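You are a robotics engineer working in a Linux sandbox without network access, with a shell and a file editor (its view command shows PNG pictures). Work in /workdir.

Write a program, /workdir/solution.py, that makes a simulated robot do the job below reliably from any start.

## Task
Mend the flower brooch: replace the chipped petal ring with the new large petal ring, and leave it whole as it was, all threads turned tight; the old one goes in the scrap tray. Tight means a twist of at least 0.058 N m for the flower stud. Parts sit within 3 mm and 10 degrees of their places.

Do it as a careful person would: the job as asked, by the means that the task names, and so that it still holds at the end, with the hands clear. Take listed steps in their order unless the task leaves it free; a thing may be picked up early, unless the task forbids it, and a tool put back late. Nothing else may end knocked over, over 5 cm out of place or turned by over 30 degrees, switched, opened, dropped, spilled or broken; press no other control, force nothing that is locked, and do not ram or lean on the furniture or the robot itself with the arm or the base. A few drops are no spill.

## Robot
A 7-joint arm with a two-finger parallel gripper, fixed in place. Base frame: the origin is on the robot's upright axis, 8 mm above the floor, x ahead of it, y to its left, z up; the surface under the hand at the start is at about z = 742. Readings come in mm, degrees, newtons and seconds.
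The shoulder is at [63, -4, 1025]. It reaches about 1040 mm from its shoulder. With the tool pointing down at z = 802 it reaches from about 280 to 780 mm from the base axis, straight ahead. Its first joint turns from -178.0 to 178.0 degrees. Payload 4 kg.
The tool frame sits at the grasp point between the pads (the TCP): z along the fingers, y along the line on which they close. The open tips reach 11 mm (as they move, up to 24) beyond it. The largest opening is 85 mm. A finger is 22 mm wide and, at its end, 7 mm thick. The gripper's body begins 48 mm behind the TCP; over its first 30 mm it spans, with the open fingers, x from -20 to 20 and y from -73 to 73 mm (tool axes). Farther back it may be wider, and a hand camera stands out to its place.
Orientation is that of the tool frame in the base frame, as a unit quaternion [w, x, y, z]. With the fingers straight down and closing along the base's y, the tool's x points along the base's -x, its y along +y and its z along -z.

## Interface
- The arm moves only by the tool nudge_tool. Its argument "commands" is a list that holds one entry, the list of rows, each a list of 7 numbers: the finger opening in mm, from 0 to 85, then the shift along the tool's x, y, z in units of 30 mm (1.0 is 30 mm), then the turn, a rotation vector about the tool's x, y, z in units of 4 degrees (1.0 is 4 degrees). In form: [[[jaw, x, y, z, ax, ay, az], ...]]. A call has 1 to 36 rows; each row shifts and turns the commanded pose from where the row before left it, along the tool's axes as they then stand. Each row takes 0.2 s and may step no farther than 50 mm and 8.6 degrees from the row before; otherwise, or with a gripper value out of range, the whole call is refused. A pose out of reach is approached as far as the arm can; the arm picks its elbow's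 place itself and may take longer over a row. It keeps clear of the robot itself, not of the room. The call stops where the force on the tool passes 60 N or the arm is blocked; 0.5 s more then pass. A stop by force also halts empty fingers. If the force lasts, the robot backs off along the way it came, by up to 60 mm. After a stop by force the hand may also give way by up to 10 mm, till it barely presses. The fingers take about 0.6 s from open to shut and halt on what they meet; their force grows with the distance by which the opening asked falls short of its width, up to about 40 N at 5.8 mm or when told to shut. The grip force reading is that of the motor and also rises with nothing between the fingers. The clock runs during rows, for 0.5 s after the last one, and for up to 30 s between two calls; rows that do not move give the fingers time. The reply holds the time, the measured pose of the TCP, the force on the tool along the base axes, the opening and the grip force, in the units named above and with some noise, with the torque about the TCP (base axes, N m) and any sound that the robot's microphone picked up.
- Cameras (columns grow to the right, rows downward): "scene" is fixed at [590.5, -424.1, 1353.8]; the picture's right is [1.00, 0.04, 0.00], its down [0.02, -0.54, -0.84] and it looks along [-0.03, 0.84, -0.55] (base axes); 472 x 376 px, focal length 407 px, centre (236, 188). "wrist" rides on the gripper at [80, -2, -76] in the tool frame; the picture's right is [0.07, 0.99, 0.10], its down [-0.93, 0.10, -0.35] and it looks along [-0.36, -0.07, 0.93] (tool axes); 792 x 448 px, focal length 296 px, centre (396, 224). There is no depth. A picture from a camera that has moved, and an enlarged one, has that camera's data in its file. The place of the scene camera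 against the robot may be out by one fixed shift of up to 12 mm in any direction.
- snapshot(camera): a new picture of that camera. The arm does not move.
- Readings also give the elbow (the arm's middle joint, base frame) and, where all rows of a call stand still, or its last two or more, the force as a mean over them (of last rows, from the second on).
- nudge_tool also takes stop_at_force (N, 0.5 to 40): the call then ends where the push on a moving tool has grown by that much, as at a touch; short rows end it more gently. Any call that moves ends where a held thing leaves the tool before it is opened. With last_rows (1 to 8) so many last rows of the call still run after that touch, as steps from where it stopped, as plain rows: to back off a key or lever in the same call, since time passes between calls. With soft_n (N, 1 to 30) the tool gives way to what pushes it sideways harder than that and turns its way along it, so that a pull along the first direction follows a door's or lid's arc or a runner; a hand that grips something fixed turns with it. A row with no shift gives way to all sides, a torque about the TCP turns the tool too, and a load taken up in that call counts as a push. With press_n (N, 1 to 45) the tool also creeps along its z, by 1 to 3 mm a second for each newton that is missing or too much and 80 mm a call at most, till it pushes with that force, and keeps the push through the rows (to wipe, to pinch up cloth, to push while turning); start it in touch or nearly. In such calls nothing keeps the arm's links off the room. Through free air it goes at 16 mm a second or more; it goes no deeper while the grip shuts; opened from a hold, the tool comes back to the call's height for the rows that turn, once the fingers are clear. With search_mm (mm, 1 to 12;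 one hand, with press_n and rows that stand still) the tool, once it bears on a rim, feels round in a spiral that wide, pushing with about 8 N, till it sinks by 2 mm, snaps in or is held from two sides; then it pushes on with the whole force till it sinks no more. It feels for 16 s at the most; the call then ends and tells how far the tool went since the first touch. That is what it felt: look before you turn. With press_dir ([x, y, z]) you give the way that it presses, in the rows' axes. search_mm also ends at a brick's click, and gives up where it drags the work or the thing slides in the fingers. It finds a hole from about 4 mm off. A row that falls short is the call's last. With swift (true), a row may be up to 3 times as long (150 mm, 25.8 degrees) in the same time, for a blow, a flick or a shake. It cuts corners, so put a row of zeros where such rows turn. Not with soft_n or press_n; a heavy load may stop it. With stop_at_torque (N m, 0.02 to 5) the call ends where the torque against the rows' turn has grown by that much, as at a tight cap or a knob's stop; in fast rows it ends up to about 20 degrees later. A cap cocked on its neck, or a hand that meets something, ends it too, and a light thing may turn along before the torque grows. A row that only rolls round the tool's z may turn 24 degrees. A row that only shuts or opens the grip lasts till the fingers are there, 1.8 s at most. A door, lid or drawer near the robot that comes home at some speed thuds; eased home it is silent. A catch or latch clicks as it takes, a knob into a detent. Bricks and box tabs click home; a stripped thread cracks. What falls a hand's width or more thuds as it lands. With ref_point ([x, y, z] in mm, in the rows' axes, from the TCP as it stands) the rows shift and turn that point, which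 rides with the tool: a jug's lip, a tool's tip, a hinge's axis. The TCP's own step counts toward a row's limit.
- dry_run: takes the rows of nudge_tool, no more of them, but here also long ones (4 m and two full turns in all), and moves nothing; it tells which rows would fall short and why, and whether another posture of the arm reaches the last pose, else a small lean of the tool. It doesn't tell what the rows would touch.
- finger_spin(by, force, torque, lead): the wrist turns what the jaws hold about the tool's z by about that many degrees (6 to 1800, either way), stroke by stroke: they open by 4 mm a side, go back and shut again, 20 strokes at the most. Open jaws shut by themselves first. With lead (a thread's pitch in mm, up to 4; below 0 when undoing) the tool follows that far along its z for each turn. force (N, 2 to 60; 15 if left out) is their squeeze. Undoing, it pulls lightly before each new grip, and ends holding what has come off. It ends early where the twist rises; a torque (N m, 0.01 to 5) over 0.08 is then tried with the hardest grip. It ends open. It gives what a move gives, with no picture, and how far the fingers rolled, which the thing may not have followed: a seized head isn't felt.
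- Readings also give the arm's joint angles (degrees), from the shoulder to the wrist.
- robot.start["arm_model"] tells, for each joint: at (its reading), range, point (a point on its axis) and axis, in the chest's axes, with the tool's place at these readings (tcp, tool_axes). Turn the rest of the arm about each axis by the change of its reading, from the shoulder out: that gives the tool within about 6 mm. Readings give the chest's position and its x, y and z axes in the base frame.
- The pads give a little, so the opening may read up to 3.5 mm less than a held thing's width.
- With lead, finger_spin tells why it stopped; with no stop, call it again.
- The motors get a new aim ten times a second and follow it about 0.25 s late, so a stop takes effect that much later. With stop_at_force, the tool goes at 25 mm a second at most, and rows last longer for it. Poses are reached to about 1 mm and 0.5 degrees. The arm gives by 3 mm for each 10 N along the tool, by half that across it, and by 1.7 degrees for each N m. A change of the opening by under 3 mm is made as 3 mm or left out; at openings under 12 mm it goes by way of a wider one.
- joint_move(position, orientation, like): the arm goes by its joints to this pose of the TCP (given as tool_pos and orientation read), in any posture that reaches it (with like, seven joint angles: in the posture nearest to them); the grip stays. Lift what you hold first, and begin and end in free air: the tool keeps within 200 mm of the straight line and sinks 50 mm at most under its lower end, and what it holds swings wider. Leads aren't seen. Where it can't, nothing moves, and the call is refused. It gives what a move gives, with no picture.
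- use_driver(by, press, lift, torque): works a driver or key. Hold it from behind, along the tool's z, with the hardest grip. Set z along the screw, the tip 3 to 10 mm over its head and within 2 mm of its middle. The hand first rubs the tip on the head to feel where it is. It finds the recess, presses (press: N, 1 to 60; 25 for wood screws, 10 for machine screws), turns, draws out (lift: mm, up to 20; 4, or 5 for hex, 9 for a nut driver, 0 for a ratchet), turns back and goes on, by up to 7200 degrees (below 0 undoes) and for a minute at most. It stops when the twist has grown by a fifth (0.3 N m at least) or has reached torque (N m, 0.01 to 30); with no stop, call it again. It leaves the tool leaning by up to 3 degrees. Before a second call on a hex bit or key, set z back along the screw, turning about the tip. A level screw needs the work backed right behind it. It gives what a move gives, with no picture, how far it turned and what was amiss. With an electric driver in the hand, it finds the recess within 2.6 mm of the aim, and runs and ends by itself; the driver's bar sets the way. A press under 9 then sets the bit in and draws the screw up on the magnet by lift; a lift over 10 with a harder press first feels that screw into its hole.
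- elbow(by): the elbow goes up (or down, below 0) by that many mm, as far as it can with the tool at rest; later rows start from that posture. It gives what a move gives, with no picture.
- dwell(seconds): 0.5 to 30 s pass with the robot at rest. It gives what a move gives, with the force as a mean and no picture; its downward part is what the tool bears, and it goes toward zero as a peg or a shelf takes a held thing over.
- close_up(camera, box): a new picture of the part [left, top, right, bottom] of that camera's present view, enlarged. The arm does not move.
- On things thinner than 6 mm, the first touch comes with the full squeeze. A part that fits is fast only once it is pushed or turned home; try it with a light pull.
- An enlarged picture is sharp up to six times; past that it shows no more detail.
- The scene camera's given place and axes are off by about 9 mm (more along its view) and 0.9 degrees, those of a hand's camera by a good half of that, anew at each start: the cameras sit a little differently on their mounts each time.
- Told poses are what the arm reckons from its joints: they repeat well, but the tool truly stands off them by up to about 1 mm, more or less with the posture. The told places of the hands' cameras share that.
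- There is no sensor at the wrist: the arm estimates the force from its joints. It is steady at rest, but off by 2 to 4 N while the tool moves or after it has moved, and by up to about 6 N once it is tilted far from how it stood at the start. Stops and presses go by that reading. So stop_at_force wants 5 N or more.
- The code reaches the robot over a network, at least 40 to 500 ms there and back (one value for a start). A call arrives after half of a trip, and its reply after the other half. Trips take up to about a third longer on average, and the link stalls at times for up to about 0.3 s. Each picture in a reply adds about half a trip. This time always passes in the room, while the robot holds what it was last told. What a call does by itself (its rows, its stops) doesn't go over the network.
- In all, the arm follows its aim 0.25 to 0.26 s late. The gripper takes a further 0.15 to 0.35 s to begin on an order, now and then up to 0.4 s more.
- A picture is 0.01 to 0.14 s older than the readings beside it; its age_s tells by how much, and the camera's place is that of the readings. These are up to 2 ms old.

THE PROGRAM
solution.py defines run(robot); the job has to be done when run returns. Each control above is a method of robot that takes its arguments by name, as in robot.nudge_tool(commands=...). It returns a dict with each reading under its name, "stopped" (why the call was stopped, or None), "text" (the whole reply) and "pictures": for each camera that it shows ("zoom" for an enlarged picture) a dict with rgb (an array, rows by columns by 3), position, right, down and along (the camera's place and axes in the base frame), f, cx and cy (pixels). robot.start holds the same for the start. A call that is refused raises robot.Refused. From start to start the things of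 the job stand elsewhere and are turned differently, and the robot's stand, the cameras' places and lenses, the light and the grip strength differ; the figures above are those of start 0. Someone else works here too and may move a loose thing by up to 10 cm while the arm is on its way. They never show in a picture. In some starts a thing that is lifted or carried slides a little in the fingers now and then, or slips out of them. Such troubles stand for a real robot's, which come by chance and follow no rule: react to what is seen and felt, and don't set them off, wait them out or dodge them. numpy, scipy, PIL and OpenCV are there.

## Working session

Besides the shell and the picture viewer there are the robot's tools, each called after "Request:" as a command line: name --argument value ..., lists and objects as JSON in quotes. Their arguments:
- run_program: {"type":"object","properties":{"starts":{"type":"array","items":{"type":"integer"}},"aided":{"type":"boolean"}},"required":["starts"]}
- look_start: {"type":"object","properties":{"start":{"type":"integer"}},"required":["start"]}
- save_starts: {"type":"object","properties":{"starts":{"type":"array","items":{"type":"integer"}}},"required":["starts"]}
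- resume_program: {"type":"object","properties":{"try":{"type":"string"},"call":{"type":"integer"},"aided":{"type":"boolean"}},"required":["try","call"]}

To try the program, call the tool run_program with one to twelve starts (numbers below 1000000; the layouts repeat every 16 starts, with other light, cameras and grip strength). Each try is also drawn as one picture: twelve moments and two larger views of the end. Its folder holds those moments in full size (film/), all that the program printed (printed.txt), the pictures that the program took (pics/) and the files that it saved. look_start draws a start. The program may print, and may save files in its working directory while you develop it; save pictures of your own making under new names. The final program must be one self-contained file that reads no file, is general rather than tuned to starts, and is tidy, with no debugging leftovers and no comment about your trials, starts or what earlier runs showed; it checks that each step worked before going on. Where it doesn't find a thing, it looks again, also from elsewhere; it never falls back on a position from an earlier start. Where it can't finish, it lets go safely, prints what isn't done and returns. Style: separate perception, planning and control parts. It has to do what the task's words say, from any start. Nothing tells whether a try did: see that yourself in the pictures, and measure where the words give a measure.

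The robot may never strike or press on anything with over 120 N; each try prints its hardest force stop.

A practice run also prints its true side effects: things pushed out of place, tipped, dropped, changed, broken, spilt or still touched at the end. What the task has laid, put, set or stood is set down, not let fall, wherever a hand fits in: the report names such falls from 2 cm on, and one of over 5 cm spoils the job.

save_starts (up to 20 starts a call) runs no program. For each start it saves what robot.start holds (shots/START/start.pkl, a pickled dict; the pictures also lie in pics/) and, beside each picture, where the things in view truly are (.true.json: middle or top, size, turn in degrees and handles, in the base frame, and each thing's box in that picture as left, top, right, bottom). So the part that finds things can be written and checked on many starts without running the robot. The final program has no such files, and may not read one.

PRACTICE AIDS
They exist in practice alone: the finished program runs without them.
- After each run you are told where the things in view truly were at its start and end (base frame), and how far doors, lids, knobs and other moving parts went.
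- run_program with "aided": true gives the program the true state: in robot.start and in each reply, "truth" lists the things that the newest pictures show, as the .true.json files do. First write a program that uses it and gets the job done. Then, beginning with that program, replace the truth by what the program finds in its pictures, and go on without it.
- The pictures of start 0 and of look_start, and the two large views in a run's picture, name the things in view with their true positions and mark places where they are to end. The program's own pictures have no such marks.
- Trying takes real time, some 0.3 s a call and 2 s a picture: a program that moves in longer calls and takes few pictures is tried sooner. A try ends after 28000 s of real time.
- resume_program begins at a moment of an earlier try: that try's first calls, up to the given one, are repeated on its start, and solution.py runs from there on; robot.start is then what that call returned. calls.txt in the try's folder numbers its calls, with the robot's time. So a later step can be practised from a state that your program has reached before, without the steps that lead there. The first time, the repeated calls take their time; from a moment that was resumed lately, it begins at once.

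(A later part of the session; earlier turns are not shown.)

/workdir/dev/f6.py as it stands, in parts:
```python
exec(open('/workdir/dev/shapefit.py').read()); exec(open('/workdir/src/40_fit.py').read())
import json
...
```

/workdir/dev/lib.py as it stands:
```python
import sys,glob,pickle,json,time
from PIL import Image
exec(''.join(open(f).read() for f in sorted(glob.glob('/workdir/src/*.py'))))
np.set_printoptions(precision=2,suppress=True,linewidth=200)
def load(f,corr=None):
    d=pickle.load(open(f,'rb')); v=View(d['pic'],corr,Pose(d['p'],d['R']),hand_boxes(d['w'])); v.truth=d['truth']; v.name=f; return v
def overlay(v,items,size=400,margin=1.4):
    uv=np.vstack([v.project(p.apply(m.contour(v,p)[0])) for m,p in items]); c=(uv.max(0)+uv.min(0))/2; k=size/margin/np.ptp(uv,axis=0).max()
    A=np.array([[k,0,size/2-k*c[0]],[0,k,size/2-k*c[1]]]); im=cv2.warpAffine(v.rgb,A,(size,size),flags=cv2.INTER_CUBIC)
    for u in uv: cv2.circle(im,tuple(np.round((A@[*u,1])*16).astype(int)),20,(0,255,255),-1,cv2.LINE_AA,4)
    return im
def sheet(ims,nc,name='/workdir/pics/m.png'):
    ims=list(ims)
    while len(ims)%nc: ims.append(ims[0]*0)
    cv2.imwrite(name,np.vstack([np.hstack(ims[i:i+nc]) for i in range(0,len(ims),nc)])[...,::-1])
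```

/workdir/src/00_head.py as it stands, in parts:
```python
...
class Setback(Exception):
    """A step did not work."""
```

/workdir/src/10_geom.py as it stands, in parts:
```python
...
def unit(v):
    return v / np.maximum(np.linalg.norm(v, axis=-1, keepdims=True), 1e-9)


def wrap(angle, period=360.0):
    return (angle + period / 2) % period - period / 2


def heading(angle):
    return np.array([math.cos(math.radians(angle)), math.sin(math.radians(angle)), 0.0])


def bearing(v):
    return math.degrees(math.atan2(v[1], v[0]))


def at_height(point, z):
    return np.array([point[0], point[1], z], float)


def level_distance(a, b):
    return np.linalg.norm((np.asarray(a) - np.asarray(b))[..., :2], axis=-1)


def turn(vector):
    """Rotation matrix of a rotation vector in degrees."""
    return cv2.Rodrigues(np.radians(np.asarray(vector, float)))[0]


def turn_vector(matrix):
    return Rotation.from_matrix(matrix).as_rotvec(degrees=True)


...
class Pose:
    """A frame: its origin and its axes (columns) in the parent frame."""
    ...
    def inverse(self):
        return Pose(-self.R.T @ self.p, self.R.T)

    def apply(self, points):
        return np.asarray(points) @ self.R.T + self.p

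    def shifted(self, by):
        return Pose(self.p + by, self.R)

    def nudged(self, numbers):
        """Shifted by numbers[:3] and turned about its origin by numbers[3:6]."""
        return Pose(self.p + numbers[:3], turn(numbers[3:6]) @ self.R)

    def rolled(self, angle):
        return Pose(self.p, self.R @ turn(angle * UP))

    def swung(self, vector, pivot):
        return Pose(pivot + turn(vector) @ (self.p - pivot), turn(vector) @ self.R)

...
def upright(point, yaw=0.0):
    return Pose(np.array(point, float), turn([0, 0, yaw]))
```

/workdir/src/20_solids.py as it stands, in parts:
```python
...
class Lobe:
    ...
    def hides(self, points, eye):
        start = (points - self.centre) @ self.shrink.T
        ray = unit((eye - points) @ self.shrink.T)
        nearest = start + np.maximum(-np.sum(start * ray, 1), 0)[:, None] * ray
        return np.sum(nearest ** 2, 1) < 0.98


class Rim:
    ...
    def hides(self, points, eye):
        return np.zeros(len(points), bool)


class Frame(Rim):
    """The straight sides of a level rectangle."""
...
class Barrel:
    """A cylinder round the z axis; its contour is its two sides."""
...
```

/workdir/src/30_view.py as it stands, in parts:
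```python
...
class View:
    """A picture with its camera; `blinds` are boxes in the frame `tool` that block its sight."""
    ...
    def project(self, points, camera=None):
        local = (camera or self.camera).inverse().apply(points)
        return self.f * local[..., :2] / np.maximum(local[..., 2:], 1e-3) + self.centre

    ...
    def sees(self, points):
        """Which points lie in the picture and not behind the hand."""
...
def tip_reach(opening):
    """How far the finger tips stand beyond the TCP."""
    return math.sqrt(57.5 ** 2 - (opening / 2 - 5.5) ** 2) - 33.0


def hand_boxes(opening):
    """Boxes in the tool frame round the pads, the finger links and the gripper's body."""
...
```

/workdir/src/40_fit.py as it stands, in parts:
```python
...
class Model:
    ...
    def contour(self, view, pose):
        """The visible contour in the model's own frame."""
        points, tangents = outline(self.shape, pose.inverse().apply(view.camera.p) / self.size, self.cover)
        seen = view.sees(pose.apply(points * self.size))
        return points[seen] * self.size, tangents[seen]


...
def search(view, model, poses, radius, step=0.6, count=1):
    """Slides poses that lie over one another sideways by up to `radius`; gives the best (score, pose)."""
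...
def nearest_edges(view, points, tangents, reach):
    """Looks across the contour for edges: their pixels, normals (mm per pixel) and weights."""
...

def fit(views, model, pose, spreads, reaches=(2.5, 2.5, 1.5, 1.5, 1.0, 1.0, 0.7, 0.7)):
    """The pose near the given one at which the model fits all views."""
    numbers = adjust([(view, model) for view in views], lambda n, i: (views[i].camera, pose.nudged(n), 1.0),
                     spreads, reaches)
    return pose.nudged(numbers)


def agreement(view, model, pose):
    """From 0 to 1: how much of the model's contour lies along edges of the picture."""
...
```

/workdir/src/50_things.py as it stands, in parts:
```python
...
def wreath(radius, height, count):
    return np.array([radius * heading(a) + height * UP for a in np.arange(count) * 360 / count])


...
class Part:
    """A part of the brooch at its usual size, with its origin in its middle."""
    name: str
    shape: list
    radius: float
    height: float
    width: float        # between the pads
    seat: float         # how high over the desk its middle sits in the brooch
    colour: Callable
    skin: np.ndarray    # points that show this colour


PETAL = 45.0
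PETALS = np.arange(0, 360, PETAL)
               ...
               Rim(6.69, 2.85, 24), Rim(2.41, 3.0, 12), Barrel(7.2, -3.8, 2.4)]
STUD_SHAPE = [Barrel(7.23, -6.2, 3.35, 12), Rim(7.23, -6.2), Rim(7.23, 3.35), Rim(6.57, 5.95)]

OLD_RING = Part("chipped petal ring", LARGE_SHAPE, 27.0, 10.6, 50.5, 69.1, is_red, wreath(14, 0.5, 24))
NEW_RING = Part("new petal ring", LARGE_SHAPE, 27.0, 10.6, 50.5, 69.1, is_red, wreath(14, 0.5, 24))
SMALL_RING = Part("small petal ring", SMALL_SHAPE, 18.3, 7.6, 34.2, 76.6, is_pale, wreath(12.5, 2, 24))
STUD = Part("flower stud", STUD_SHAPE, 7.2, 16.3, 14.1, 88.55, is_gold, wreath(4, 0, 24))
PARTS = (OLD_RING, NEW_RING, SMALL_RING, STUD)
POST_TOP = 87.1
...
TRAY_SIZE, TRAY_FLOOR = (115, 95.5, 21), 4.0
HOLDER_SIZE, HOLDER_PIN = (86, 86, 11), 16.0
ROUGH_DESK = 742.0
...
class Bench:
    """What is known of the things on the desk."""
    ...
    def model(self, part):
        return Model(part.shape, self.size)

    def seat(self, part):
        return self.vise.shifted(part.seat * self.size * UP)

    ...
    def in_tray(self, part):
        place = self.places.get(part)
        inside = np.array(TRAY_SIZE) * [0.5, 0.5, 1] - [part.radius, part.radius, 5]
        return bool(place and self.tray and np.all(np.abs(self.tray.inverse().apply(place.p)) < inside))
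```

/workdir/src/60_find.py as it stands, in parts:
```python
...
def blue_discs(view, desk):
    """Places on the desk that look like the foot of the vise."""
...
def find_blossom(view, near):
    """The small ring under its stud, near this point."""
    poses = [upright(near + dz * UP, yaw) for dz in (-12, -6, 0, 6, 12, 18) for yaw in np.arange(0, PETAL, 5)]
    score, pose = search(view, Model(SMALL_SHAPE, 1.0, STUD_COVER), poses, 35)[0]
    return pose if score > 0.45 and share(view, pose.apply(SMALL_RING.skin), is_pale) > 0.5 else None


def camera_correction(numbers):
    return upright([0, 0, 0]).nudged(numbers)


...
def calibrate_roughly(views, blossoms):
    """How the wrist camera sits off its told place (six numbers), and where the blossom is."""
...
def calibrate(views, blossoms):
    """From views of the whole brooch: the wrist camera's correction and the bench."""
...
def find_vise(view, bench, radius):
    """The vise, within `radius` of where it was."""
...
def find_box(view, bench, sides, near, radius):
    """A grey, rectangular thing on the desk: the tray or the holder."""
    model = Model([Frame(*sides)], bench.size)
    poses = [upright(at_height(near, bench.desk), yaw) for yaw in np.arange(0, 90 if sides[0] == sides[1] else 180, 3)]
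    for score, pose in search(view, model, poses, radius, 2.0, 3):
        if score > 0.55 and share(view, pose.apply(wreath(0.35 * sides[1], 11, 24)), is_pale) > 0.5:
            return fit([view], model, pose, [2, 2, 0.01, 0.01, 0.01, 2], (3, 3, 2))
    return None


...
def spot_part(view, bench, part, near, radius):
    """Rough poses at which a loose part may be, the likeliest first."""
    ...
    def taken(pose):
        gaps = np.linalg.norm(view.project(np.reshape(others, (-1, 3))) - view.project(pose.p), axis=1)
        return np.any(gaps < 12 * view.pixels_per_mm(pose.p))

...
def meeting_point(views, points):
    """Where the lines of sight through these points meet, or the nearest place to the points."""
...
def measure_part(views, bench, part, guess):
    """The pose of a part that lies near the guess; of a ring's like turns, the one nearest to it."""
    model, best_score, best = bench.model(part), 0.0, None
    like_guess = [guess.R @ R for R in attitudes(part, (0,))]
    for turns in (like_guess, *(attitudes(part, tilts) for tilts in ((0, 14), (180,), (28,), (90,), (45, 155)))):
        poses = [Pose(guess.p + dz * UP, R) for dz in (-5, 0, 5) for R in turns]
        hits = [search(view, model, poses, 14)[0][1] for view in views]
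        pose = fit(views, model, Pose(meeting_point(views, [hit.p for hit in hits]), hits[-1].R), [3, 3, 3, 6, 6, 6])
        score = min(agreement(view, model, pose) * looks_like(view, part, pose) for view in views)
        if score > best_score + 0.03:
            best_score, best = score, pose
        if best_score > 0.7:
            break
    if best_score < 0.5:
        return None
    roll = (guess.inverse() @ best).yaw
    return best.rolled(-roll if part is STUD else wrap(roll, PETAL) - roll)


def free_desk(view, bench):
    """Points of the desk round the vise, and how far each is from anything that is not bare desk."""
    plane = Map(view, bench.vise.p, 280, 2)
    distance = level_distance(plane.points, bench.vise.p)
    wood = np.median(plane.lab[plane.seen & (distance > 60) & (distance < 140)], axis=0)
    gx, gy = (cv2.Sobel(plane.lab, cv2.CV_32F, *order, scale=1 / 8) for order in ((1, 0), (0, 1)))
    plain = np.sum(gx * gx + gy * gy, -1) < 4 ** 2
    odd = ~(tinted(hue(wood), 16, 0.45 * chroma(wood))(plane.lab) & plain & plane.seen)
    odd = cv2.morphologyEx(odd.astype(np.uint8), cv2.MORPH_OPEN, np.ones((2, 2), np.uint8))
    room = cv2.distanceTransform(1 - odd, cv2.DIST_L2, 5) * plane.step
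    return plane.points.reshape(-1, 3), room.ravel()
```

View /workdir/pics/m.png

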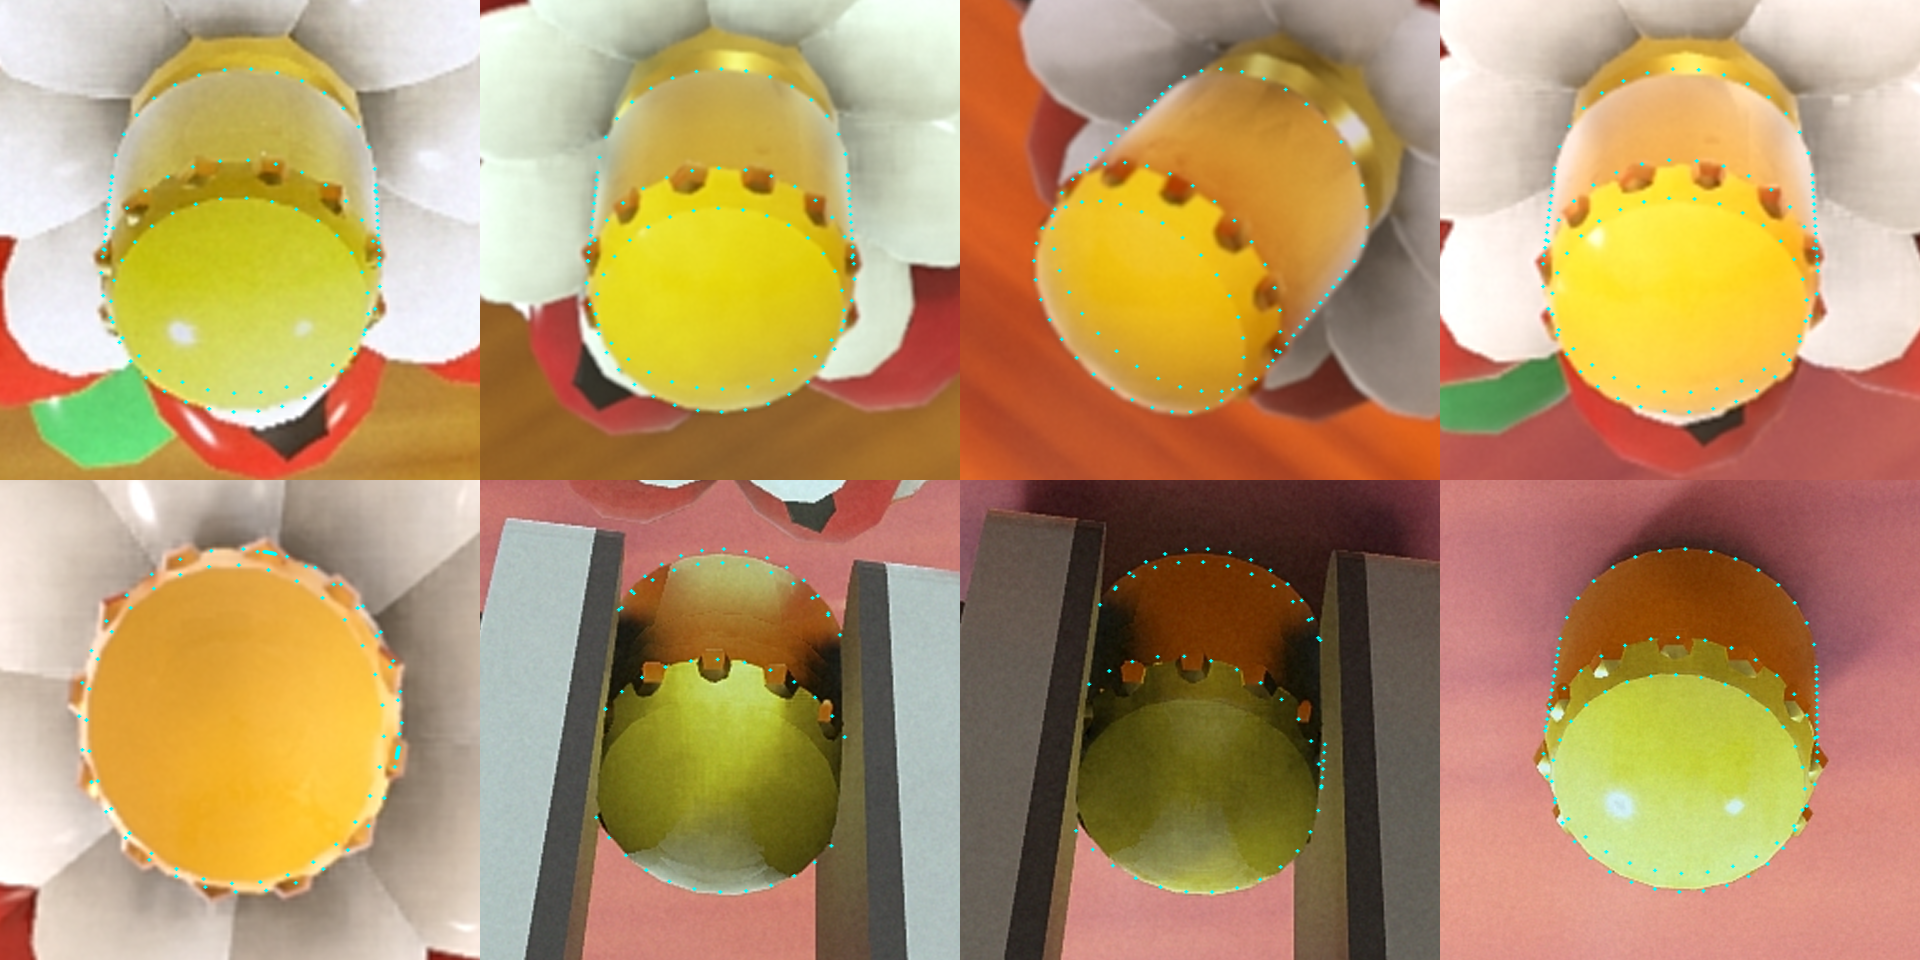

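```bash
cd /workdir && cat > dev/t4.py <<'E'
exec(open('/workdir/dev/lib.py').read())
D=pickle.load(open('/workdir/dev/cal.pkl','rb')); ims=[]
def shape(x): return [Barrel(x[0],x[1],x[2]-1.5,10),Rim(x[5],x[1],40),Rim(x[0],x[2],20),Rim(x[3],x[4],48),Barrel(x[3]-0.05,x[2]-1.5,x[4]),Barrel(x[0],x[2]-1.6,x[2])]
x=np.array([7.23,-6.2,3.35,6.57,5.95,7.23])
items=[]
for st in D:
    fs,c,size,vi=D[st]; b=Bench(size,Pose(*vi))
    for f in fs[1:]:
        v=load(f,Pose(*c)); dy=(v.truth['flower stud']['yaw']-v.truth['brooch vise']['yaw'])%360
        items.append((v,b.seat(STUD).shifted(dy/360*0.7*UP),size,b))
for reach in (0.7,0.5,0.4,0.4):
    A=[];r=[]
    for v,p,s,b in items:
        eye=p.inverse().apply(v.camera.p)/s
        cont=lambda x:[np.vstack(a) for a in zip(*(q.contour(eye) for q in shape(x)))]
        P,T=cont(x); ok=~np.any([q.hides(P,eye) for q in shape(x)],0)&v.sees(p.apply(P*s))
        e,n,w=nearest_edges(v,p.apply(P[ok]*s),T[ok]@p.R.T,reach)
        f=lambda x:np.sum((v.project(p.apply(cont(x)[0][ok]*s))-e)*n,1)
        e0=f(x); w=np.sqrt(w/(1+(e0/0.12)**2)); A.append(np.array([(f(x+d)-e0)/.01 for d in .01*np.eye(len(x))]).T*w[:,None]); r.append(e0*w)
    x=x-np.linalg.lstsq(np.vstack(A),np.concatenate(r),rcond=None)[0]; print(x)
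STUD.shape=shape(x)
E=[]
for v,p,s,b in items:
    q=fit([v],b.model(STUD),p.nudged(np.random.randn(6)*0.4),[3,3,3,6,6,6],(1.5,1,1,.7,.5,.5,.4,.4)); d=q.p-p.p
    E.append([d@unit(v.camera.p-p.p),q.tilt,agreement(v,b.model(STUD),q)])
E=np.array(E).reshape(len(D),-1,3)
for k in range(3): print(E[...,k])
E
python3 dev/t4.py
```

```text
[ 7.22 -6.23  3.31  6.56  5.92  7.23]
[ 7.21 -6.23  3.29  6.55  5.9   7.23]
[ 7.21 -6.23  3.27  6.55  5.9   7.24]
[ 7.2  -6.23  3.25  6.55  5.89  7.24]
[[-0.7   0.4   0.13  0.26  0.21 -0.67 -0.06  0.45]
 [-0.52 -0.2   0.26  1.89  0.01  0.43  0.55  0.06]
 [-0.03  0.   -0.1  -0.52 -0.32 -0.77  1.18  0.12]
 [-0.31 -0.65 -0.37  2.2   0.05 -0.34  0.33 -0.4 ]
 [ 0.08  0.2  -0.31 -0.7  -0.03 -0.26  1.89  0.04]
 [-0.9   0.44 -0.19  2.    2.03 -1.95  0.13  1.13]
 [-0.15  0.23 -0.12 -0.13 -0.06 -0.04  4.48 -0.58]]
[[0.12 0.42 0.2  0.39 0.34 1.41 0.34 5.68]
 [0.03 0.48 0.11 5.23 0.4  0.21 0.9  0.05]
 [0.08 0.35 0.33 0.16 0.05 0.22 1.62 0.1 ]
 [0.28 0.21 0.08 5.51 0.29 0.22 1.06 0.23]
 [0.04 0.22 0.12 5.12 0.22 0.33 2.38 0.1 ]
 [0.44 0.37 0.5  5.45 5.5  2.14 0.12 6.88]
 [0.24 0.23 0.13 0.4  0.19 0.33 6.81 0.2 ]]
[[0.78 0.69 0.77 0.76 0.76 0.64 0.75 0.51]
 [0.76 0.77 0.74 0.71 0.76 0.67 0.78 0.77]
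 [0.77 0.75 0.82 0.66 0.73 0.77 0.75 0.73]
 [0.79 0.75 0.79 0.67 0.77 0.73 0.8  0.76]
 [0.76 0.74 0.75 0.59 0.74 0.71 0.77 0.76]
 [0.82 0.76 0.8  0.74 0.74 0.53 0.79 0.68]
 [0.81 0.79 0.81 0.76 0.8  0.78 0.7  0.79]]
```

```bash
cd /workdir && python3 - <<'E'
p='/workdir/src/50_things.py'; s=open(p).read()
s=s.replace("STUD_SHAPE = [Barrel(7.23, -6.2, 3.35, 12), Rim(7.23, -6.2), Rim(7.23, 3.35), Rim(6.57, 5.95)]",
"STUD_SHAPE = [Rim(7.23, -6.23, 48), Barrel(7.2, -6.23, 1.8, 8), Barrel(7.2, 1.7, 3.25), Rim(7.2, 3.25, 16),\n              Barrel(6.5, 1.8, 5.9), Rim(6.55, 5.9, 48)]")
s=s.replace('''    skin: np.ndarray    # points that show this colour
''','''    skin: np.ndarray    # points that show this colour
    grain: float = 0.6  # how finely it is searched for
''').replace("is_gold, wreath(4, 0, 24))","is_gold, wreath(4, 0, 24), 0.3)")
open(p,'w').write(s)
p='/workdir/src/60_find.py'; s=open(p).read()
s=s.replace("hits = [search(view, model, poses, 14)[0][1] for view in views]","hits = [search(view, model, poses, 14, part.grain)[0][1] for view in views]")
s=s.replace("""        pose = fit(views, model, Pose(meeting_point(views, [hit.p for hit in hits]), hits[-1].R), [3, 3, 3, 6, 6, 6])
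""","""        pose = Pose(meeting_point(views, [hit.p for hit in hits]), hits[-1].R)
        pose = fit(views, model, pose, [3, 3, 3, 6, 6, 6], part.grain)
""").replace("best_score + 0.03","best_score + 0.05").replace("[2, 2, 0.01, 0.01, 0.01, 2], (3, 3, 2))","[2, 2, 0.01, 0.01, 0.01, 2], 1.2)")
s=s.replace("for dz in (-5, 0, 5) for R in turns","for dz in (0, -5, 5) for R in turns")
open(p,'w').write(s)
p='/workdir/src/40_fit.py'; s=open(p).read()
s=s.replace("def fit(views, model, pose, spreads, reaches=(2.5, 2.5, 1.5, 1.5, 1.0, 1.0, 0.7, 0.7)):","def fit(views, model, pose, spreads, grain=0.6):").replace("                     spreads, reaches)\n","                     spreads, grain * np.array([3, 3, 2.5, 2.5, 1.7, 1.7, 1.2, 1.2]))\n")
open(p,'w').write(s)
E
cat > src/70_plan.py <<'E'
# --------------------------------------------------------------------------- planning
# The hand points down but for its lean. Its facing is the bearing of its camera's side; its swing
# is that bearing against the arm's own, and so about the angle of the last joint.

SHOULDER = np.array([60.0, 0.0, 1025.0])
WRIST_BEHIND, WRIST_REACH = 310.0, 715.0
HOME_SWING, MAX_SWING = -115.0, 160.0
TRAVEL_HEIGHT = 140.0
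CAMERA_BOX = np.array([[[40, -35, -130], [115, 35, -58]]], float)


def azimuth(point):
    return bearing(point - SHOULDER)


def hand_pose(point, facing, lean=(0, 0, 0)):
    side = heading(facing)
    return Pose(np.array(point, float), turn(lean) @ np.column_stack([side, np.cross(-UP, side), -UP]))


def lean_of(hand):
    axis = np.cross(-UP, hand.R[:, 2])
    return unit(axis) * math.degrees(math.atan2(np.linalg.norm(axis), -hand.R[2, 2]))


def swing_of(hand):
    return wrap(bearing(turn(-lean_of(hand)) @ hand.R[:, 0]) - azimuth(hand.p))


def overreach(hand):
    return np.linalg.norm(hand.apply([0, 0, -WRIST_BEHIND]) - SHOULDER) - WRIST_REACH


def within_reach(hand, pivot):
    """The hand, tipped about a point toward the robot as far as the arm's length needs."""
    for _ in range(25):
        if overreach(hand) < 0:
            break
        hand = hand.swung(2 * heading(azimuth(pivot) - 90), pivot)
    return hand


def viewpoint(target, z, swing=HOME_SWING, past=50.0):
    """A hand at height z, `past` mm beyond the target, so that its camera is nearly over it."""
    facing = azimuth(target) + swing
    return within_reach(hand_pose(at_height(target - past * heading(facing), z), facing), target)


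def lookouts(target, desk):
    """High viewpoints that together show the desk all round a place."""
    for aside, swing in ((0, 150), (0, -30), (0, -120), (0, 60), (220, 150), (220, -30), (-220, -30), (-220, 150)):
        yield viewpoint(target + aside * heading(azimuth(target) + 90), desk + 250, swing, 30)


def calibration_hand(blossom, height, swing, lean, past):
    hand = viewpoint(blossom, blossom[2] + height, swing, past)
    return within_reach(hand.swung(lean * hand.R[:, 0], blossom), blossom)


CALIBRATION_VIEWS = ((180, 150, 0, 40), (110, 150, 0, 0), (55, 60, 0, 0), (65, 0, -25, 0), (65, 0, 25, 0),
                     (55, -60, 0, 0), (55, -150, 0, 0), (60, HOME_SWING, 0, 65))


def waypoints(start, goal, step):
    """Poses along a straight line, turning the way round that the last joint allows."""
    ends = [np.r_[hand.p, azimuth(hand.p) + swing_of(hand), lean_of(hand)] for hand in (start, goal)]
    change = ends[1] - ends[0]
    count = max(1, np.linalg.norm(change[:3]) / step, abs(change[3]) / 8 + np.linalg.norm(change[4:]) / 3)
    return [hand_pose(way[:3], way[3], way[4:]) for way in np.linspace(*ends, math.ceil(count) + 1)[1:]]


def obstacles(bench, but):
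    """For each thing that the hand must keep off, points on its top."""
    clouds = [bench.vise.apply(bench.size * np.vstack([wreath(r, z, 60) for r, z in
                                                       ((50, 12), (40, 12), (30, 12), (45, 48), (38, 61))]))]
    if bench.tray:
        clouds.append(bench.tray.apply(Frame(TRAY_SIZE[0] - 5, TRAY_SIZE[1] - 5, TRAY_SIZE[2]).points))
    if bench.holder:
        clouds += [bench.holder.apply(Frame(*HOLDER_SIZE).points), bench.holder.apply(wreath(2, HOLDER_PIN + 4, 4))]
    clouds += [place.p + wreath(part.radius, part.height / 2, 24) for part, place in bench.places.items()
               if part is not but and not bench.on_post(part)]
    return clouds


def crowding(hand, openings, clouds):
    """Grows from 0 as the hand comes within a few mm of things."""
    boxes = np.vstack([CAMERA_BOX, *(hand_boxes(opening) for opening in openings)])
    total = 0.0
    for cloud in clouds:
        points = hand.inverse().apply(cloud)[:, None]
        gap = np.maximum(boxes[:, 0] - points, points - boxes[:, 1]).max(-1).min()
        total += max(0.0, 6 - gap) ** 2
    return total


def open_width(bench, part):
    return part.width * bench.size + 13


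def easiest(hands, bench, part, swing=HOME_SWING):
    """Of several ways for the hand to stand at a part, the one with room and near the given swing."""
    clouds, openings = obstacles(bench, part), (part.width * bench.size, open_width(bench, part))

    def cost(hand):
        strain = max(0.0, overreach(hand)) + 10 * max(0.0, abs(swing_of(hand)) - MAX_SWING)
        return (crowding(hand, openings, clouds) + 5 * strain + abs(swing_of(hand) - swing) / 45
                + np.linalg.norm(lean_of(hand)) / 2)

    return min(hands, key=cost)


def grip_on(bench, part, roll, pitch=0.0):
    """The hand in a part's frame, with the lowest corner of its finger tips a little over the part's foot."""
    corner = tip_reach(part.width * bench.size) * math.cos(math.radians(pitch)) + 11 * abs(math.sin(math.radians(pitch)))
    return hand_pose((3.0 - part.height * bench.size / 2 + corner) * UP, roll, pitch * heading(roll + 90))


def plan_grasp(bench, part, place, swing=HOME_SWING):
    """Rings are taken across two pairs of petals, the stud by its barrel."""
    rolls = np.arange(0, 360, 10) if part is STUD else PETALS + PETAL / 2
    return easiest([place @ grip_on(bench, part, roll) for roll in rolls], bench, part, swing)


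def plan_placing(bench, part, held, place, rolls=range(0, 360, 10), swing=HOME_SWING):
    """The hand that brings a held part to a place, turned by one of the rolls."""
    return easiest([place.rolled(roll) @ held.inverse() for roll in rolls], bench, part, swing)


def parking_spot(bench, part, points, room):
    """A bare spot near the vise and no nearer to the desk's front edge than need be."""
    for other, place in bench.places.items():
        if other is not part:
            room = np.minimum(room, level_distance(points, place.p) - other.radius)
    distance = level_distance(points, bench.vise.p)
    outward = (points - bench.vise.p) @ heading(azimuth(bench.vise.p))
    usable = (room > 45) & (distance > 115) & (outward > -40) & (level_distance(points, SHOULDER) < 670)
    merit = np.minimum(room, 70) - 0.2 * distance - 0.2 * np.abs(outward - 40)
    return points[usable][merit[usable].argmax()] if usable.any() else None


E
cat > src/80_control.py <<'E'
# --------------------------------------------------------------------------- control

class Arm:
    """Moves the hand. `aim` is the pose that the robot's commanded pose stands for."""

    def __init__(self, robot):
        self.robot = robot
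        self._read(robot.dwell(seconds=0.5))
        self.aim, self.jaw = self.pose, min(85.0, self.opening)

    def _read(self, reply):
        w, x, y, z = reply["orientation"]
        self.pose = Pose(np.array(reply["tool_pos"], float), Rotation.from_quat([x, y, z, w]).as_matrix())
        self.opening = reply["grip_width"]
        return reply["stopped"]

    def _follow(self, poses, **options):
        """Sends one call's rows; tells why it was stopped, and whether it got there."""
        rows = []
        for before, pose in zip([self.aim, *poses], poses):
            step = before.inverse() @ pose
            rows.append([float(v) for v in (self.jaw, *step.p / 30, *turn_vector(step.R) / 4)])
        stopped = self._read(self.robot.nudge_tool(commands=[rows], **options))
        arrived = not stopped and self.pose.near(poses[-1], 5, 2.5)
        self.aim = poses[-1] if arrived else self.pose
        return stopped, arrived

    def unfold(self, goal):
        """Goes to a pose high over the desk, into a posture with the elbow up."""
        x, y, z, w = Rotation.from_matrix(goal.R).as_quat().tolist()
        posture = [azimuth(goal.p), 40, 0, 70, 0, 70, swing_of(goal)]
        self._read(self.robot.joint_move(position=goal.p.tolist(), orientation=[w, x, y, z], like=posture))
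        self.aim = self.pose

    def move(self, goal, step=30.0):
        """Goes through free air."""
        for _ in range(8):
            poses = [*waypoints(self.aim, goal, step), goal]
            stopped, arrived = self._follow(poses[:36])
            if stopped:
                raise Setback(f"the arm was stopped: {stopped}")
            if arrived and len(poses) <= 36:
                return
            step *= 1.0 if arrived else 0.7
        raise Setback("the arm does not reach there")

    def settle(self, goal):
        """Goes to a pose and takes out what error remains."""
        self.move(goal, 15.0)
        for _ in range(4):
            if self.pose.near(goal, 0.4, 0.4):
                return
            self.aim = self.pose
            self._follow([goal])

    def feel(self, goal, step=1.0):
        """Goes slowly toward a pose; tells whether it touched something on the way."""
        while True:
            poses = waypoints(self.aim, goal, step)
            stopped, arrived = self._follow(poses[:36], stop_at_force=5)
            if not arrived or len(poses) <= 36:
                return bool(stopped)

    def rise(self, z):
        if self.aim.p[2] < z - 2:
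            raised = Pose(at_height(self.aim.p, z), self.aim.R)
            self.move(within_reach(raised, raised.p), 20.0)

    def travel(self, goal, z):
        """Goes to a pose, making its way sideways at height z or higher."""
        if level_distance(self.aim.p, goal.p) > 15 or not self.aim.near(goal, math.inf, 15):
            self.rise(z)
            if goal.p[2] < z - 2:
                over = Pose(at_height(goal.p, z), goal.R)
                self.move(within_reach(over, over.p))
        self.move(goal)

    def set_jaw(self, opening):
        self.jaw = float(np.clip(opening, 0, 85))
        self._follow([self.aim] * 2)

    def spin(self, **options):
        """Turns what is between the fingers; tells why it stopped."""
        stopped = self._read(self.robot.finger_spin(**options))
        self.aim, self.jaw = self.pose, self.opening
        return stopped or ""


class Eyes:
    """Takes pictures. `load` holds a box in the tool frame round what the hand carries."""

    def __init__(self, robot, arm):
        self.robot, self.arm, self.correction = robot, arm, upright([0, 0, 0])
        self.lens = self.wide()

    def _view(self, picture, load):
        return View(picture, self.correction, self.arm.pose, [*hand_boxes(self.arm.opening), *load])

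    def scene(self):
        return View(self.robot.snapshot(camera="scene")["pictures"]["scene"])

    def wide(self, load=()):
        return self._view(self.robot.snapshot(camera="wrist")["pictures"]["wrist"], load)

    def zoom(self, point, radius, load=()):
        """An enlarged picture of what lies within `radius` of a point."""
        camera = self.arm.pose @ self.lens.tool.inverse() @ self.lens.told @ self.correction
        pixels = self.lens.project(point + wreath(radius, 0, 8) @ camera.R.T, camera)
        size = np.array(self.lens.rgb.shape[1::-1])
        low = np.clip(pixels.min(0), 0, size - 60)
        box = [int(v) for v in (*low, *np.clip(pixels.max(0), low + 60, size))]
        return self._view(self.robot.close_up(camera="wrist", box=box)["pictures"]["zoom"], load)


E
cat > src/90_job.py <<'E'
# --------------------------------------------------------------------------- the job

THREAD_PITCH = 0.7
TIGHT_TORQUE = 0.1
STACK = (NEW_RING, SMALL_RING, STUD)


class Mender:
    """Does the job step by step, looking before and after each."""

    def __init__(self, robot):
        self.arm = Arm(robot)
        self.eyes = Eyes(robot, self.arm)
        self.bench = None
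        self.part = self.held = None    # what the hand holds, and its pose in the tool frame
        self.tight = False

    # ---- looking

    def go(self, hand):
        self.arm.travel(hand, self.bench.desk + TRAVEL_HEIGHT)

    def load(self):
        if not self.part:
            return []
        half = np.array([self.part.radius, self.part.radius, self.part.height / 2]) + 1
        return [(self.held.p - half, self.held.p + half)]

    def vise_candidates(self):
        """Blue discs within reach: in the scene picture, then from a sweep of the hand."""
        ahead = np.array([500, 0, ROUGH_DESK])
        for direction in (None, 30, 0, 60, -30, -60):
            if direction is not None:
                self.arm.unfold(viewpoint(turn(direction * UP) @ ahead, ROUGH_DESK + 270, 150, 0))
            discs = blue_discs(self.eyes.scene() if direction is None else self.eyes.wide(), ROUGH_DESK)
            yield from sorted((p for p in discs if level_distance(p, SHOULDER) < 740), key=np.linalg.norm)

    def study_brooch(self, place):
        """Looks at the brooch from all sides, which also tells how the wrist camera sits."""
        self.arm.unfold(viewpoint(place, ROUGH_DESK + 260, 150, 40))
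        discs = [p for p in blue_discs(self.eyes.wide(), ROUGH_DESK) if level_distance(p, place) < 150]
        if not discs:
            raise Setback("this is not the vise")
        middle, views, blossoms = discs[0] + SMALL_RING.seat * UP, [], []
        for stance in CALIBRATION_VIEWS:
            self.arm.move(calibration_hand(middle, *stance))
            views.append(self.eyes.zoom(middle, 42))
            blossoms.append(find_blossom(views[-1], middle))
            if not blossoms[-1]:
                raise Setback("no brooch is to be seen here")
            numbers, middle = calibrate_roughly(views, blossoms)
            self.eyes.correction = camera_correction(numbers)
        self.eyes.correction, self.bench = calibrate(views, blossoms)

    def find_brooch(self):
        self.arm.set_jaw(85)
        for place in self.vise_candidates():
            try:
                return self.study_brooch(place)
            except Setback as setback:
                print(f"Looking again: {setback}.")
                self.eyes.correction = upright([0, 0, 0])
                self.arm.rise(ROUGH_DESK + 260)
        raise Setback("the brooch was not found")

    def seek(self, name, near, first, find):
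        """What find(view) gives from the first viewpoint or, failing that, from lookouts round a place."""
        for hand in (*first, *lookouts(near, self.bench.desk)):
            self.go(hand)
            found = find(self.eyes.wide(self.load()))
            if found:
                return found
        raise Setback(f"the {name} was not found")

    def look_at_vise(self):
        """Finds the vise from above, and moves what is on its post along with it."""
        bench = self.bench
        for _ in range(3):
            self.go(viewpoint(bench.vise.p, bench.desk + TRAVEL_HEIGHT))
            view = self.eyes.zoom(bench.vise.p + 30 * UP, 66, self.load())
            close = find_vise(view, bench, 25)
            bench.move_vise(close or self.seek("vise", bench.vise.p, [], lambda wide: find_vise(wide, bench, 200)))
            if close:
                return view
        raise Setback("the vise cannot be made out")

    def look_at_tray(self):
        bench = self.bench
        near, radius = (bench.tray.p, 200) if bench.tray else (bench.vise.p, 450)
        first = [viewpoint(near, bench.desk + TRAVEL_HEIGHT + 20, past=40)] if bench.tray else []
        tray = self.seek("scrap tray", near, first, lambda view: find_box(view, bench, TRAY_SIZE, near, radius))
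        moved = not bench.tray or level_distance(tray.p, near) > 20
        bench.move_tray(tray)
        return moved

    def glance(self, part, guess, earlier=()):
        view = self.eyes.zoom(guess.p, part.radius + 14)
        return measure_part([*earlier, view], self.bench, part, guess)

    def examine(self, part, near):
        """Looks for a part near a place, from above and then from where it would be taken."""
        bench = self.bench
        self.go(viewpoint(near, bench.desk + TRAVEL_HEIGHT))
        above = self.eyes.zoom(near, part.radius + 30)
        for rough in spot_part(above, bench, part, near, 30)[:2]:
            if level_distance(rough.p, bench.vise.p) > 30:
                bench.holder = find_box(self.eyes.wide(), bench, HOLDER_SIZE, rough.p, 110)
            rough = rough.rolled(PETAL * round((bench.places[part].yaw - rough.yaw) / PETAL))
            self.arm.jaw = open_width(bench, part) + 10
            self.go(plan_grasp(bench, part, upright(rough.p, rough.yaw)).shifted(30 * UP))
            place = self.glance(part, rough, [above])
            if place:
                return place
        return None

    def locate(self, part):
        """Finds a part and measures how it lies."""
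        bench = self.bench
        if level_distance(bench.places[part].p, bench.vise.p) < 70:
            self.look_at_vise()
        near = bench.places[part].p

        def among_all(view):
            found = (self.examine(part, rough.p) for rough in spot_part(view, bench, part, near, 350)[:3])
            return next(filter(None, found), None)

        bench.places[part] = self.examine(part, near) or self.seek(part.name, near, [], among_all)
        return bench.places[part]

    def survey(self):
        """Makes sure of the tray and the new ring before anything is taken apart."""
        bench = self.bench
        self.look_at_tray()
        bench.places[NEW_RING] = self.seek(NEW_RING.name, bench.vise.p, [],
                                           lambda view: spot_part(view, bench, NEW_RING, bench.vise.p, 400))[0]

    # ---- handling

    def check_hold(self):
        """Measures how the part sits in the fingers now."""
        if self.arm.opening < self.arm.jaw + 0.8:
            raise Setback(f"the {self.part.name} is not in the fingers")
        place = self.glance(self.part, self.arm.pose @ self.held)
        if not place:
            raise Setback(f"the {self.part.name} cannot be made out in the fingers")
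        self.held = self.arm.pose.inverse() @ place

    def reach_round(self, part, swing=HOME_SWING):
        """Brings the open fingers round a part; gives its pose there."""
        place = self.bench.places[part]
        hand = plan_grasp(self.bench, part, place, swing)
        self.arm.jaw = open_width(self.bench, part)
        self.go(hand.shifted(20 * UP))
        self.arm.settle(hand.shifted(14 * UP))
        if self.arm.feel(hand, 3.0) and self.arm.pose.p[2] > hand.p[2] + 1.5:
            raise Setback(f"something is in the way at the {part.name}")
        self.arm.settle(hand)
        seen = self.glance(part, place)
        if not seen or level_distance(seen.p, place.p) > 3:
            raise Setback(f"the {part.name} has moved")
        return place

    def pick(self, part):
        place = self.reach_round(part)
        self.arm.set_jaw(part.width * self.bench.size - 4)
        self.lift(part, place)

    def lift(self, part, place):
        self.part, self.held = part, self.arm.pose.inverse() @ place
        self.arm.move(self.arm.aim.shifted(32 * UP), 3.0)
        self.check_hold()

    def lower(self, hand):
        """Lowers the held part till it bears on something; tells how far over its place that was."""
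        for _ in range(2):
            touched = self.arm.feel(hand.shifted(-5 * UP))
            short = self.arm.pose.p[2] - hand.p[2]
            if not touched or short < 2:
                break
        return short

    def release(self):
        """Opens the fingers, draws back and sees how the part lies."""
        part, place = self.part, self.arm.pose @ self.held
        self.arm.set_jaw(open_width(self.bench, part))
        self.bench.places[part], self.part = place, None
        self.arm.move(self.arm.aim.shifted(28 * UP), 8.0)
        self.bench.places[part] = self.glance(part, place) or self.locate(part)

    def set_down(self, spot):
        place = upright(spot + self.part.height * self.bench.size / 2 * UP)
        hand = plan_placing(self.bench, self.part, self.held, place)
        place = hand @ self.held
        self.go(hand.shifted(30 * UP))
        self.check_hold()
        hand = place @ self.held.inverse()
        if self.arm.feel(hand.shifted(5 * UP), 4.0) and self.arm.pose.p[2] > hand.p[2] + 7 or abs(self.lower(hand)) > 4:
            raise Setback(f"the {self.part.name} finds no rest there")
        self.release()

    def put_aside(self):
        bench = self.bench
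        self.set_down(self.seek("bare desk", bench.vise.p, [viewpoint(bench.vise.p, bench.desk + TRAVEL_HEIGHT, past=0)],
                                lambda view: Pose(p, None) if (p := parking_spot(bench, self.part, *free_desk(view, bench))) is not None else None).p)

    def scrap(self):
        for _ in range(3):
            if not self.look_at_tray():
                break
        self.set_down(self.bench.tray.p + TRAY_FLOOR * UP)

    def mount(self):
        """Threads the held part on the post."""
        part, bench = self.part, self.bench
        clear = (POST_TOP - part.seat + part.height / 2) * bench.size
        swing = 90 if part is STUD else HOME_SWING

        def seated():
            rolls = range(0, 360, 10) if part is STUD else PETALS
            if part is SMALL_RING and abs(swing_of(bench.seat(part) @ self.held.inverse())) < MAX_SWING:
                rolls = [0]
            return plan_placing(bench, part, self.held, bench.seat(part), rolls, swing)

        self.look_at_vise()
        self.go(seated().shifted((clear + 18) * UP))
        self.check_hold()
        self.arm.settle(seated().shifted((clear + 3) * UP))
        short = self.lower(seated().shifted((clear - 2) * UP) if part is STUD else seated())
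        if short > 3:
            raise Setback(f"the {part.name} did not go on the post")
        if part is STUD:
            self.check_hold()
            self.screw()
        else:
            self.release()

    def spin(self, **options):
        """Turns the stud between the fingers; gives the reason for the stop."""
        place, start = self.bench.places[STUD], self.arm.pose
        self.part = None
        stopped = self.arm.spin(**options)
        place = self.bench.places[STUD] = place.shifted((self.arm.pose.p[2] - start.p[2]) * UP)
        if self.arm.opening < STUD.width * self.bench.size + 2:
            self.arm.jaw = 0.0
            self.lift(STUD, place)
        else:
            self.arm.move(self.arm.aim.shifted(28 * UP), 8.0)
        return stopped

    def unscrew(self):
        self.reach_round(STUD, -90)
        self.tight = False
        self.spin(by=-1800, lead=-THREAD_PITCH, force=25)

    def screw(self):
        if self.part:
            self.bench.places[STUD] = self.arm.pose @ self.held
        else:
            self.reach_round(STUD, 90)
        stopped = self.spin(by=1800, lead=THREAD_PITCH, force=15, torque=TIGHT_TORQUE)
        gap = self.locate(STUD).p[2] - self.bench.seat(STUD).p[2]
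        self.tight = "twist" in stopped and gap < 1.5

    # ---- the order of the work

    def step(self):
        """Does the next thing that the bench calls for; tells whether all is done."""
        bench = self.bench
        part, action = next_action(bench, self.tight)
        if not part:
            return True
        if self.part and self.part is not part:
            self.put_aside()
        if not self.part:
            self.locate(part)
            if next_action(bench, self.tight) != (part, action):
                return False
            if action == "tighten":
                self.screw()
            elif part is STUD and bench.on_post(STUD):
                self.unscrew()
            else:
                self.pick(part)
        if self.part:
            bench.places[part] = self.arm.pose.shifted(1000 * UP).shifted(100 * heading(0))
            {"put aside": self.put_aside, "scrap": self.scrap, "mount": self.mount}[action]()
        return False

    def recover(self):
        """After a setback: notes where a part was lost, and gets the hand clear."""
        if self.part and self.arm.opening < self.arm.jaw + 0.8:
            place = self.arm.pose @ self.held
            self.bench.places[self.part], self.part = upright(at_height(place.p, self.bench.desk + 5), place.yaw), None
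        self.arm.rise(self.bench.desk + TRAVEL_HEIGHT)

    def mend(self):
        self.find_brooch()
        self.survey()
        setbacks = 0
        for _ in range(40):
            try:
                if self.step():
                    break
            except Setback as setback:
                setbacks += 1
                print(f"Trying again: {setback}.")
                if setbacks > 3:
                    raise
                self.recover()
        self.arm.rise(self.bench.desk + 250)


def sits_right(bench, part):
    place, seat = bench.places[part], bench.seat(part)
    return np.linalg.norm(place.p - seat.p) < 2.2 and place.tilt < 5 and abs(wrap(place.yaw - seat.yaw, PETAL)) < 4


def next_action(bench, tight):
    """The part to deal with next and what to do with it."""
    on_post = sorted(filter(bench.on_post, PARTS), key=lambda part: bench.places[part].p[2])
    if OLD_RING in on_post and on_post[-1] is not OLD_RING:
        return on_post[-1], "put aside"
    if not bench.in_tray(OLD_RING):
        return OLD_RING, "scrap"
    for i, part in enumerate(STACK[:2]):
        if not sits_right(bench, part):
            above = [other for other in on_post if other in STACK[i + 1:]]
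            return (above[-1], "put aside") if above else (part, "mount")
    if STUD not in on_post:
        return STUD, "mount"
    return (None, None) if tight else (STUD, "tighten")


def run(robot):
    mender = Mender(robot)
    try:
        mender.mend()
        print("The brooch is mended.")
    except (Setback, robot.Refused) as reason:
        print(f"Not done: {reason}.")
E
python3 - <<'E'
p='/workdir/src/50_things.py'; s=open(p).read()
s=s.rstrip()+'''

    def move_vise(self, vise):
        for part in list(filter(self.on_post, PARTS)):
            self.places[part] = vise @ self.vise.inverse() @ self.places[part]
        self.vise = vise

    def move_tray(self, tray):
        for part in list(filter(self.in_tray, PARTS)):
            self.places[part] = self.places[part].shifted(tray.p - self.tray.p)
        self.tray = tray


'''
open(p,'w').write(s)
E
cat > dev/harness.py <<'E'


# ======== development harness (not part of the final program)
import pickle as _pk, time as _time, traceback as _tb
np.set_printoptions(precision=1, suppress=True, linewidth=220)
_S = dict(truth={}, call=0, t=0, views=[], m=None, last=None)
_NAMES = {"new petal ring": "large petal ring"}

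def _log(*a):
    print(f"[{_S['call']} {_S['t']:.0f}s]", *a)

class _Robot:
    def __init__(self, robot):
        self._r, self.Refused, self.start = robot, robot.Refused, robot.start
        for x in robot.start.get('truth') or []: _S['truth'][x['name']] = x
    def __getattr__(self, name):
        f = getattr(self._r, name)
        def call(**kw):
            r = f(**kw); _S['call'] += 1; _S['t'] = r.get('time', _S['t'])
            for x in r.get('truth') or []: _S['truth'][x['name']] = x
            if 'tool_pos' in r: _S['last'] = r
            extra = [l for l in r['text'].split('\n') if 'sound' in l.lower() or 'short' in l.lower()]
            with open('trace.txt', 'a') as o:
                print(_S['call'], name, {k: (v if k != 'commands' else (len(v[0]), v[0][0][0])) for k, v in kw.items()}, [r.get(k) for k in ('time', 'tool_pos', 'ft_force', 'torque', 'grip_width', 'gripper_force', 'joint angles', 'stopped')], extra, file=o)
            if name == 'finger_spin':
                _log('spin', kw, r.get('fingers rolled'), r.get('strokes'), r['stopped'], r['grip_width'], extra)
            elif extra or (r.get('stopped') and 'stop_at_force' not in kw):
                _log('   !', name, r.get('stopped'), extra)
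            return r
        return call

def _true(name, pose, period=45):
    t = _S['truth'].get(_NAMES.get(name, name))
    if not t or 'centre' not in t: return ''
    if pose is None: return f"TRUE {t['centre']} yaw {t['yaw']} tilt {t['tilt']}"
    return f"ERR {pose.p - t['centre']} yaw {wrap(pose.yaw - t['yaw'], period):.1f} (true yaw {t['yaw']} tilt {t['tilt']})"

def _fmt(p): return 'None' if p is None else f"{p.p} yaw {p.yaw:.1f} tilt {p.tilt:.1f}"

def _wrap(name, after):
    f = globals()[name]
    def g(*a, **k):
        t0 = _time.time(); r = f(*a, **k)
        try: after(r, *a, **k)
        except Exception: _tb.print_exc()
        return r
    globals()[name] = g

def _plain(p): return None if p is None else (p.p, p.R)
def _case(kind, views, bench, **k):
    d = dict(kind=kind, views=[v.n for v in views], size=bench.size, vise=_plain(bench.vise), tray=_plain(bench.tray), holder=_plain(bench.holder), places={p.name: _plain(q) for p, q in bench.places.items()}, truth=dict(_S['truth']), **k)
    with open('cases.pkl', 'ab') as o: _pk.dump(d, o)

def _a_measure(r, views, bench, part, guess, *a, **k):
    _case('measure', views, bench, part=part.name, guess=_plain(guess), result=_plain(r))
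    m = _S['m']; held = ''
    if r and m.part is part:
        h = m.arm.pose.inverse() @ r; held = f"HELD {h.p} tilt {180 - h.tilt:.1f} w {m.arm.opening}"
    _log('  meas', part.name.split()[0], [v.n for v in views], _fmt(r), r and [round(agreement(v, bench.model(part), r), 2) for v in views], held, _true(part.name, r))
def _a_spot(r, view, bench, part, near, radius, *a, **k):
    _case('spot', [view], bench, part=part.name, near=near, radius=radius)
    if radius > 60 or len(r) != 1: _log('  spot', part.name.split()[0], view.n, radius, [p.p for p in r], _true(part.name, None))
def _a_vise(r, view, bench, radius):
    _case('vise', [view], bench, radius=radius, result=_plain(r))
    if not r or not r.near(bench.vise, 0.6, 0.5): _log('  vise', view.n, r and np.r_[r.p - bench.vise.p, r.yaw - bench.vise.yaw], _true('brooch vise', r, 360))
def _a_box(r, view, bench, sides, near, radius):
    _case('box', [view], bench, sides=sides, near=near, radius=radius, result=_plain(r))
    name = 'scrap tray' if sides == TRAY_SIZE else 'petal holder'
    if r or sides == TRAY_SIZE: _log('  box', name, view.n, _fmt(r), _true(name, r, 90))
_wrap('measure_part', _a_measure); _wrap('spot_part', _a_spot); _wrap('find_vise', _a_vise); _wrap('find_box', _a_box)
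_wrap('calibrate', lambda r, *a: _log('cal', r[0].p, 'size %.3f' % r[1].size, _fmt(r[1].vise), _true('brooch vise', r[1].vise.shifted(43.5 * r[1].size * UP), 360)))
_wrap('free_desk', lambda r, view, bench: _case('free', [view], bench))

def _method(name, show=False):
    f = getattr(Mender, name, None)
    if f is None: return
    def g(self, *a, **k):
        _S['m'] = self
        if not show: _log(name.upper(), *[getattr(x, 'name', x) for x in a if not isinstance(x, Pose)])
        r = f(self, *a, **k)
        if show: _log(' ', name, '->', np.round(r, 1), 'F', _S['last']['ft_force'])
        return r
    setattr(Mender, name, g)
for _n in ('find_brooch', 'pick', 'set_down', 'mount', 'unscrew', 'screw', 'recover', 'inspect', 'turn_up', 'straighten', 'give_up'): _method(_n)
_method('lower', True)

_view0 = Eyes._view
def _view(self, picture, load):
    v = _view0(self, picture, load); v.n = _S['call']
    d = dict(picture); d['rgb'] = cv2.imencode('.png', v.rgb)[1]
    _pk.dump(dict(pic=d, corr=_plain(self.correction), tool=_plain(v.tool), blinds=v.blinds, truth=dict(_S['truth'])), open('v%04d.pkl' % v.n, 'wb'))
    return v
Eyes._view = _view
View.n = -1

_run = run
def run(robot):
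    t0 = _time.time(); c0 = _time.process_time()
    try: _run(_Robot(robot))
    finally: _log('END real %.0f cpu %.0f' % (_time.time() - t0, _time.process_time() - c0))
E
cat > dev/build.sh <<'E'
cd /workdir; if [ "$1" = final ]; then cat src/*.py > solution.py; else cat src/*.py dev/harness.py $1 > solution.py; fi; python3 -m py_compile solution.py && wc -l solution.py; rm -rf __pycache__
E
sh dev/build.sh; df -h /workdir | tail -1
```

```text
1364 solution.py
/dev/vda        252G  1.8G   80G   3% /
```

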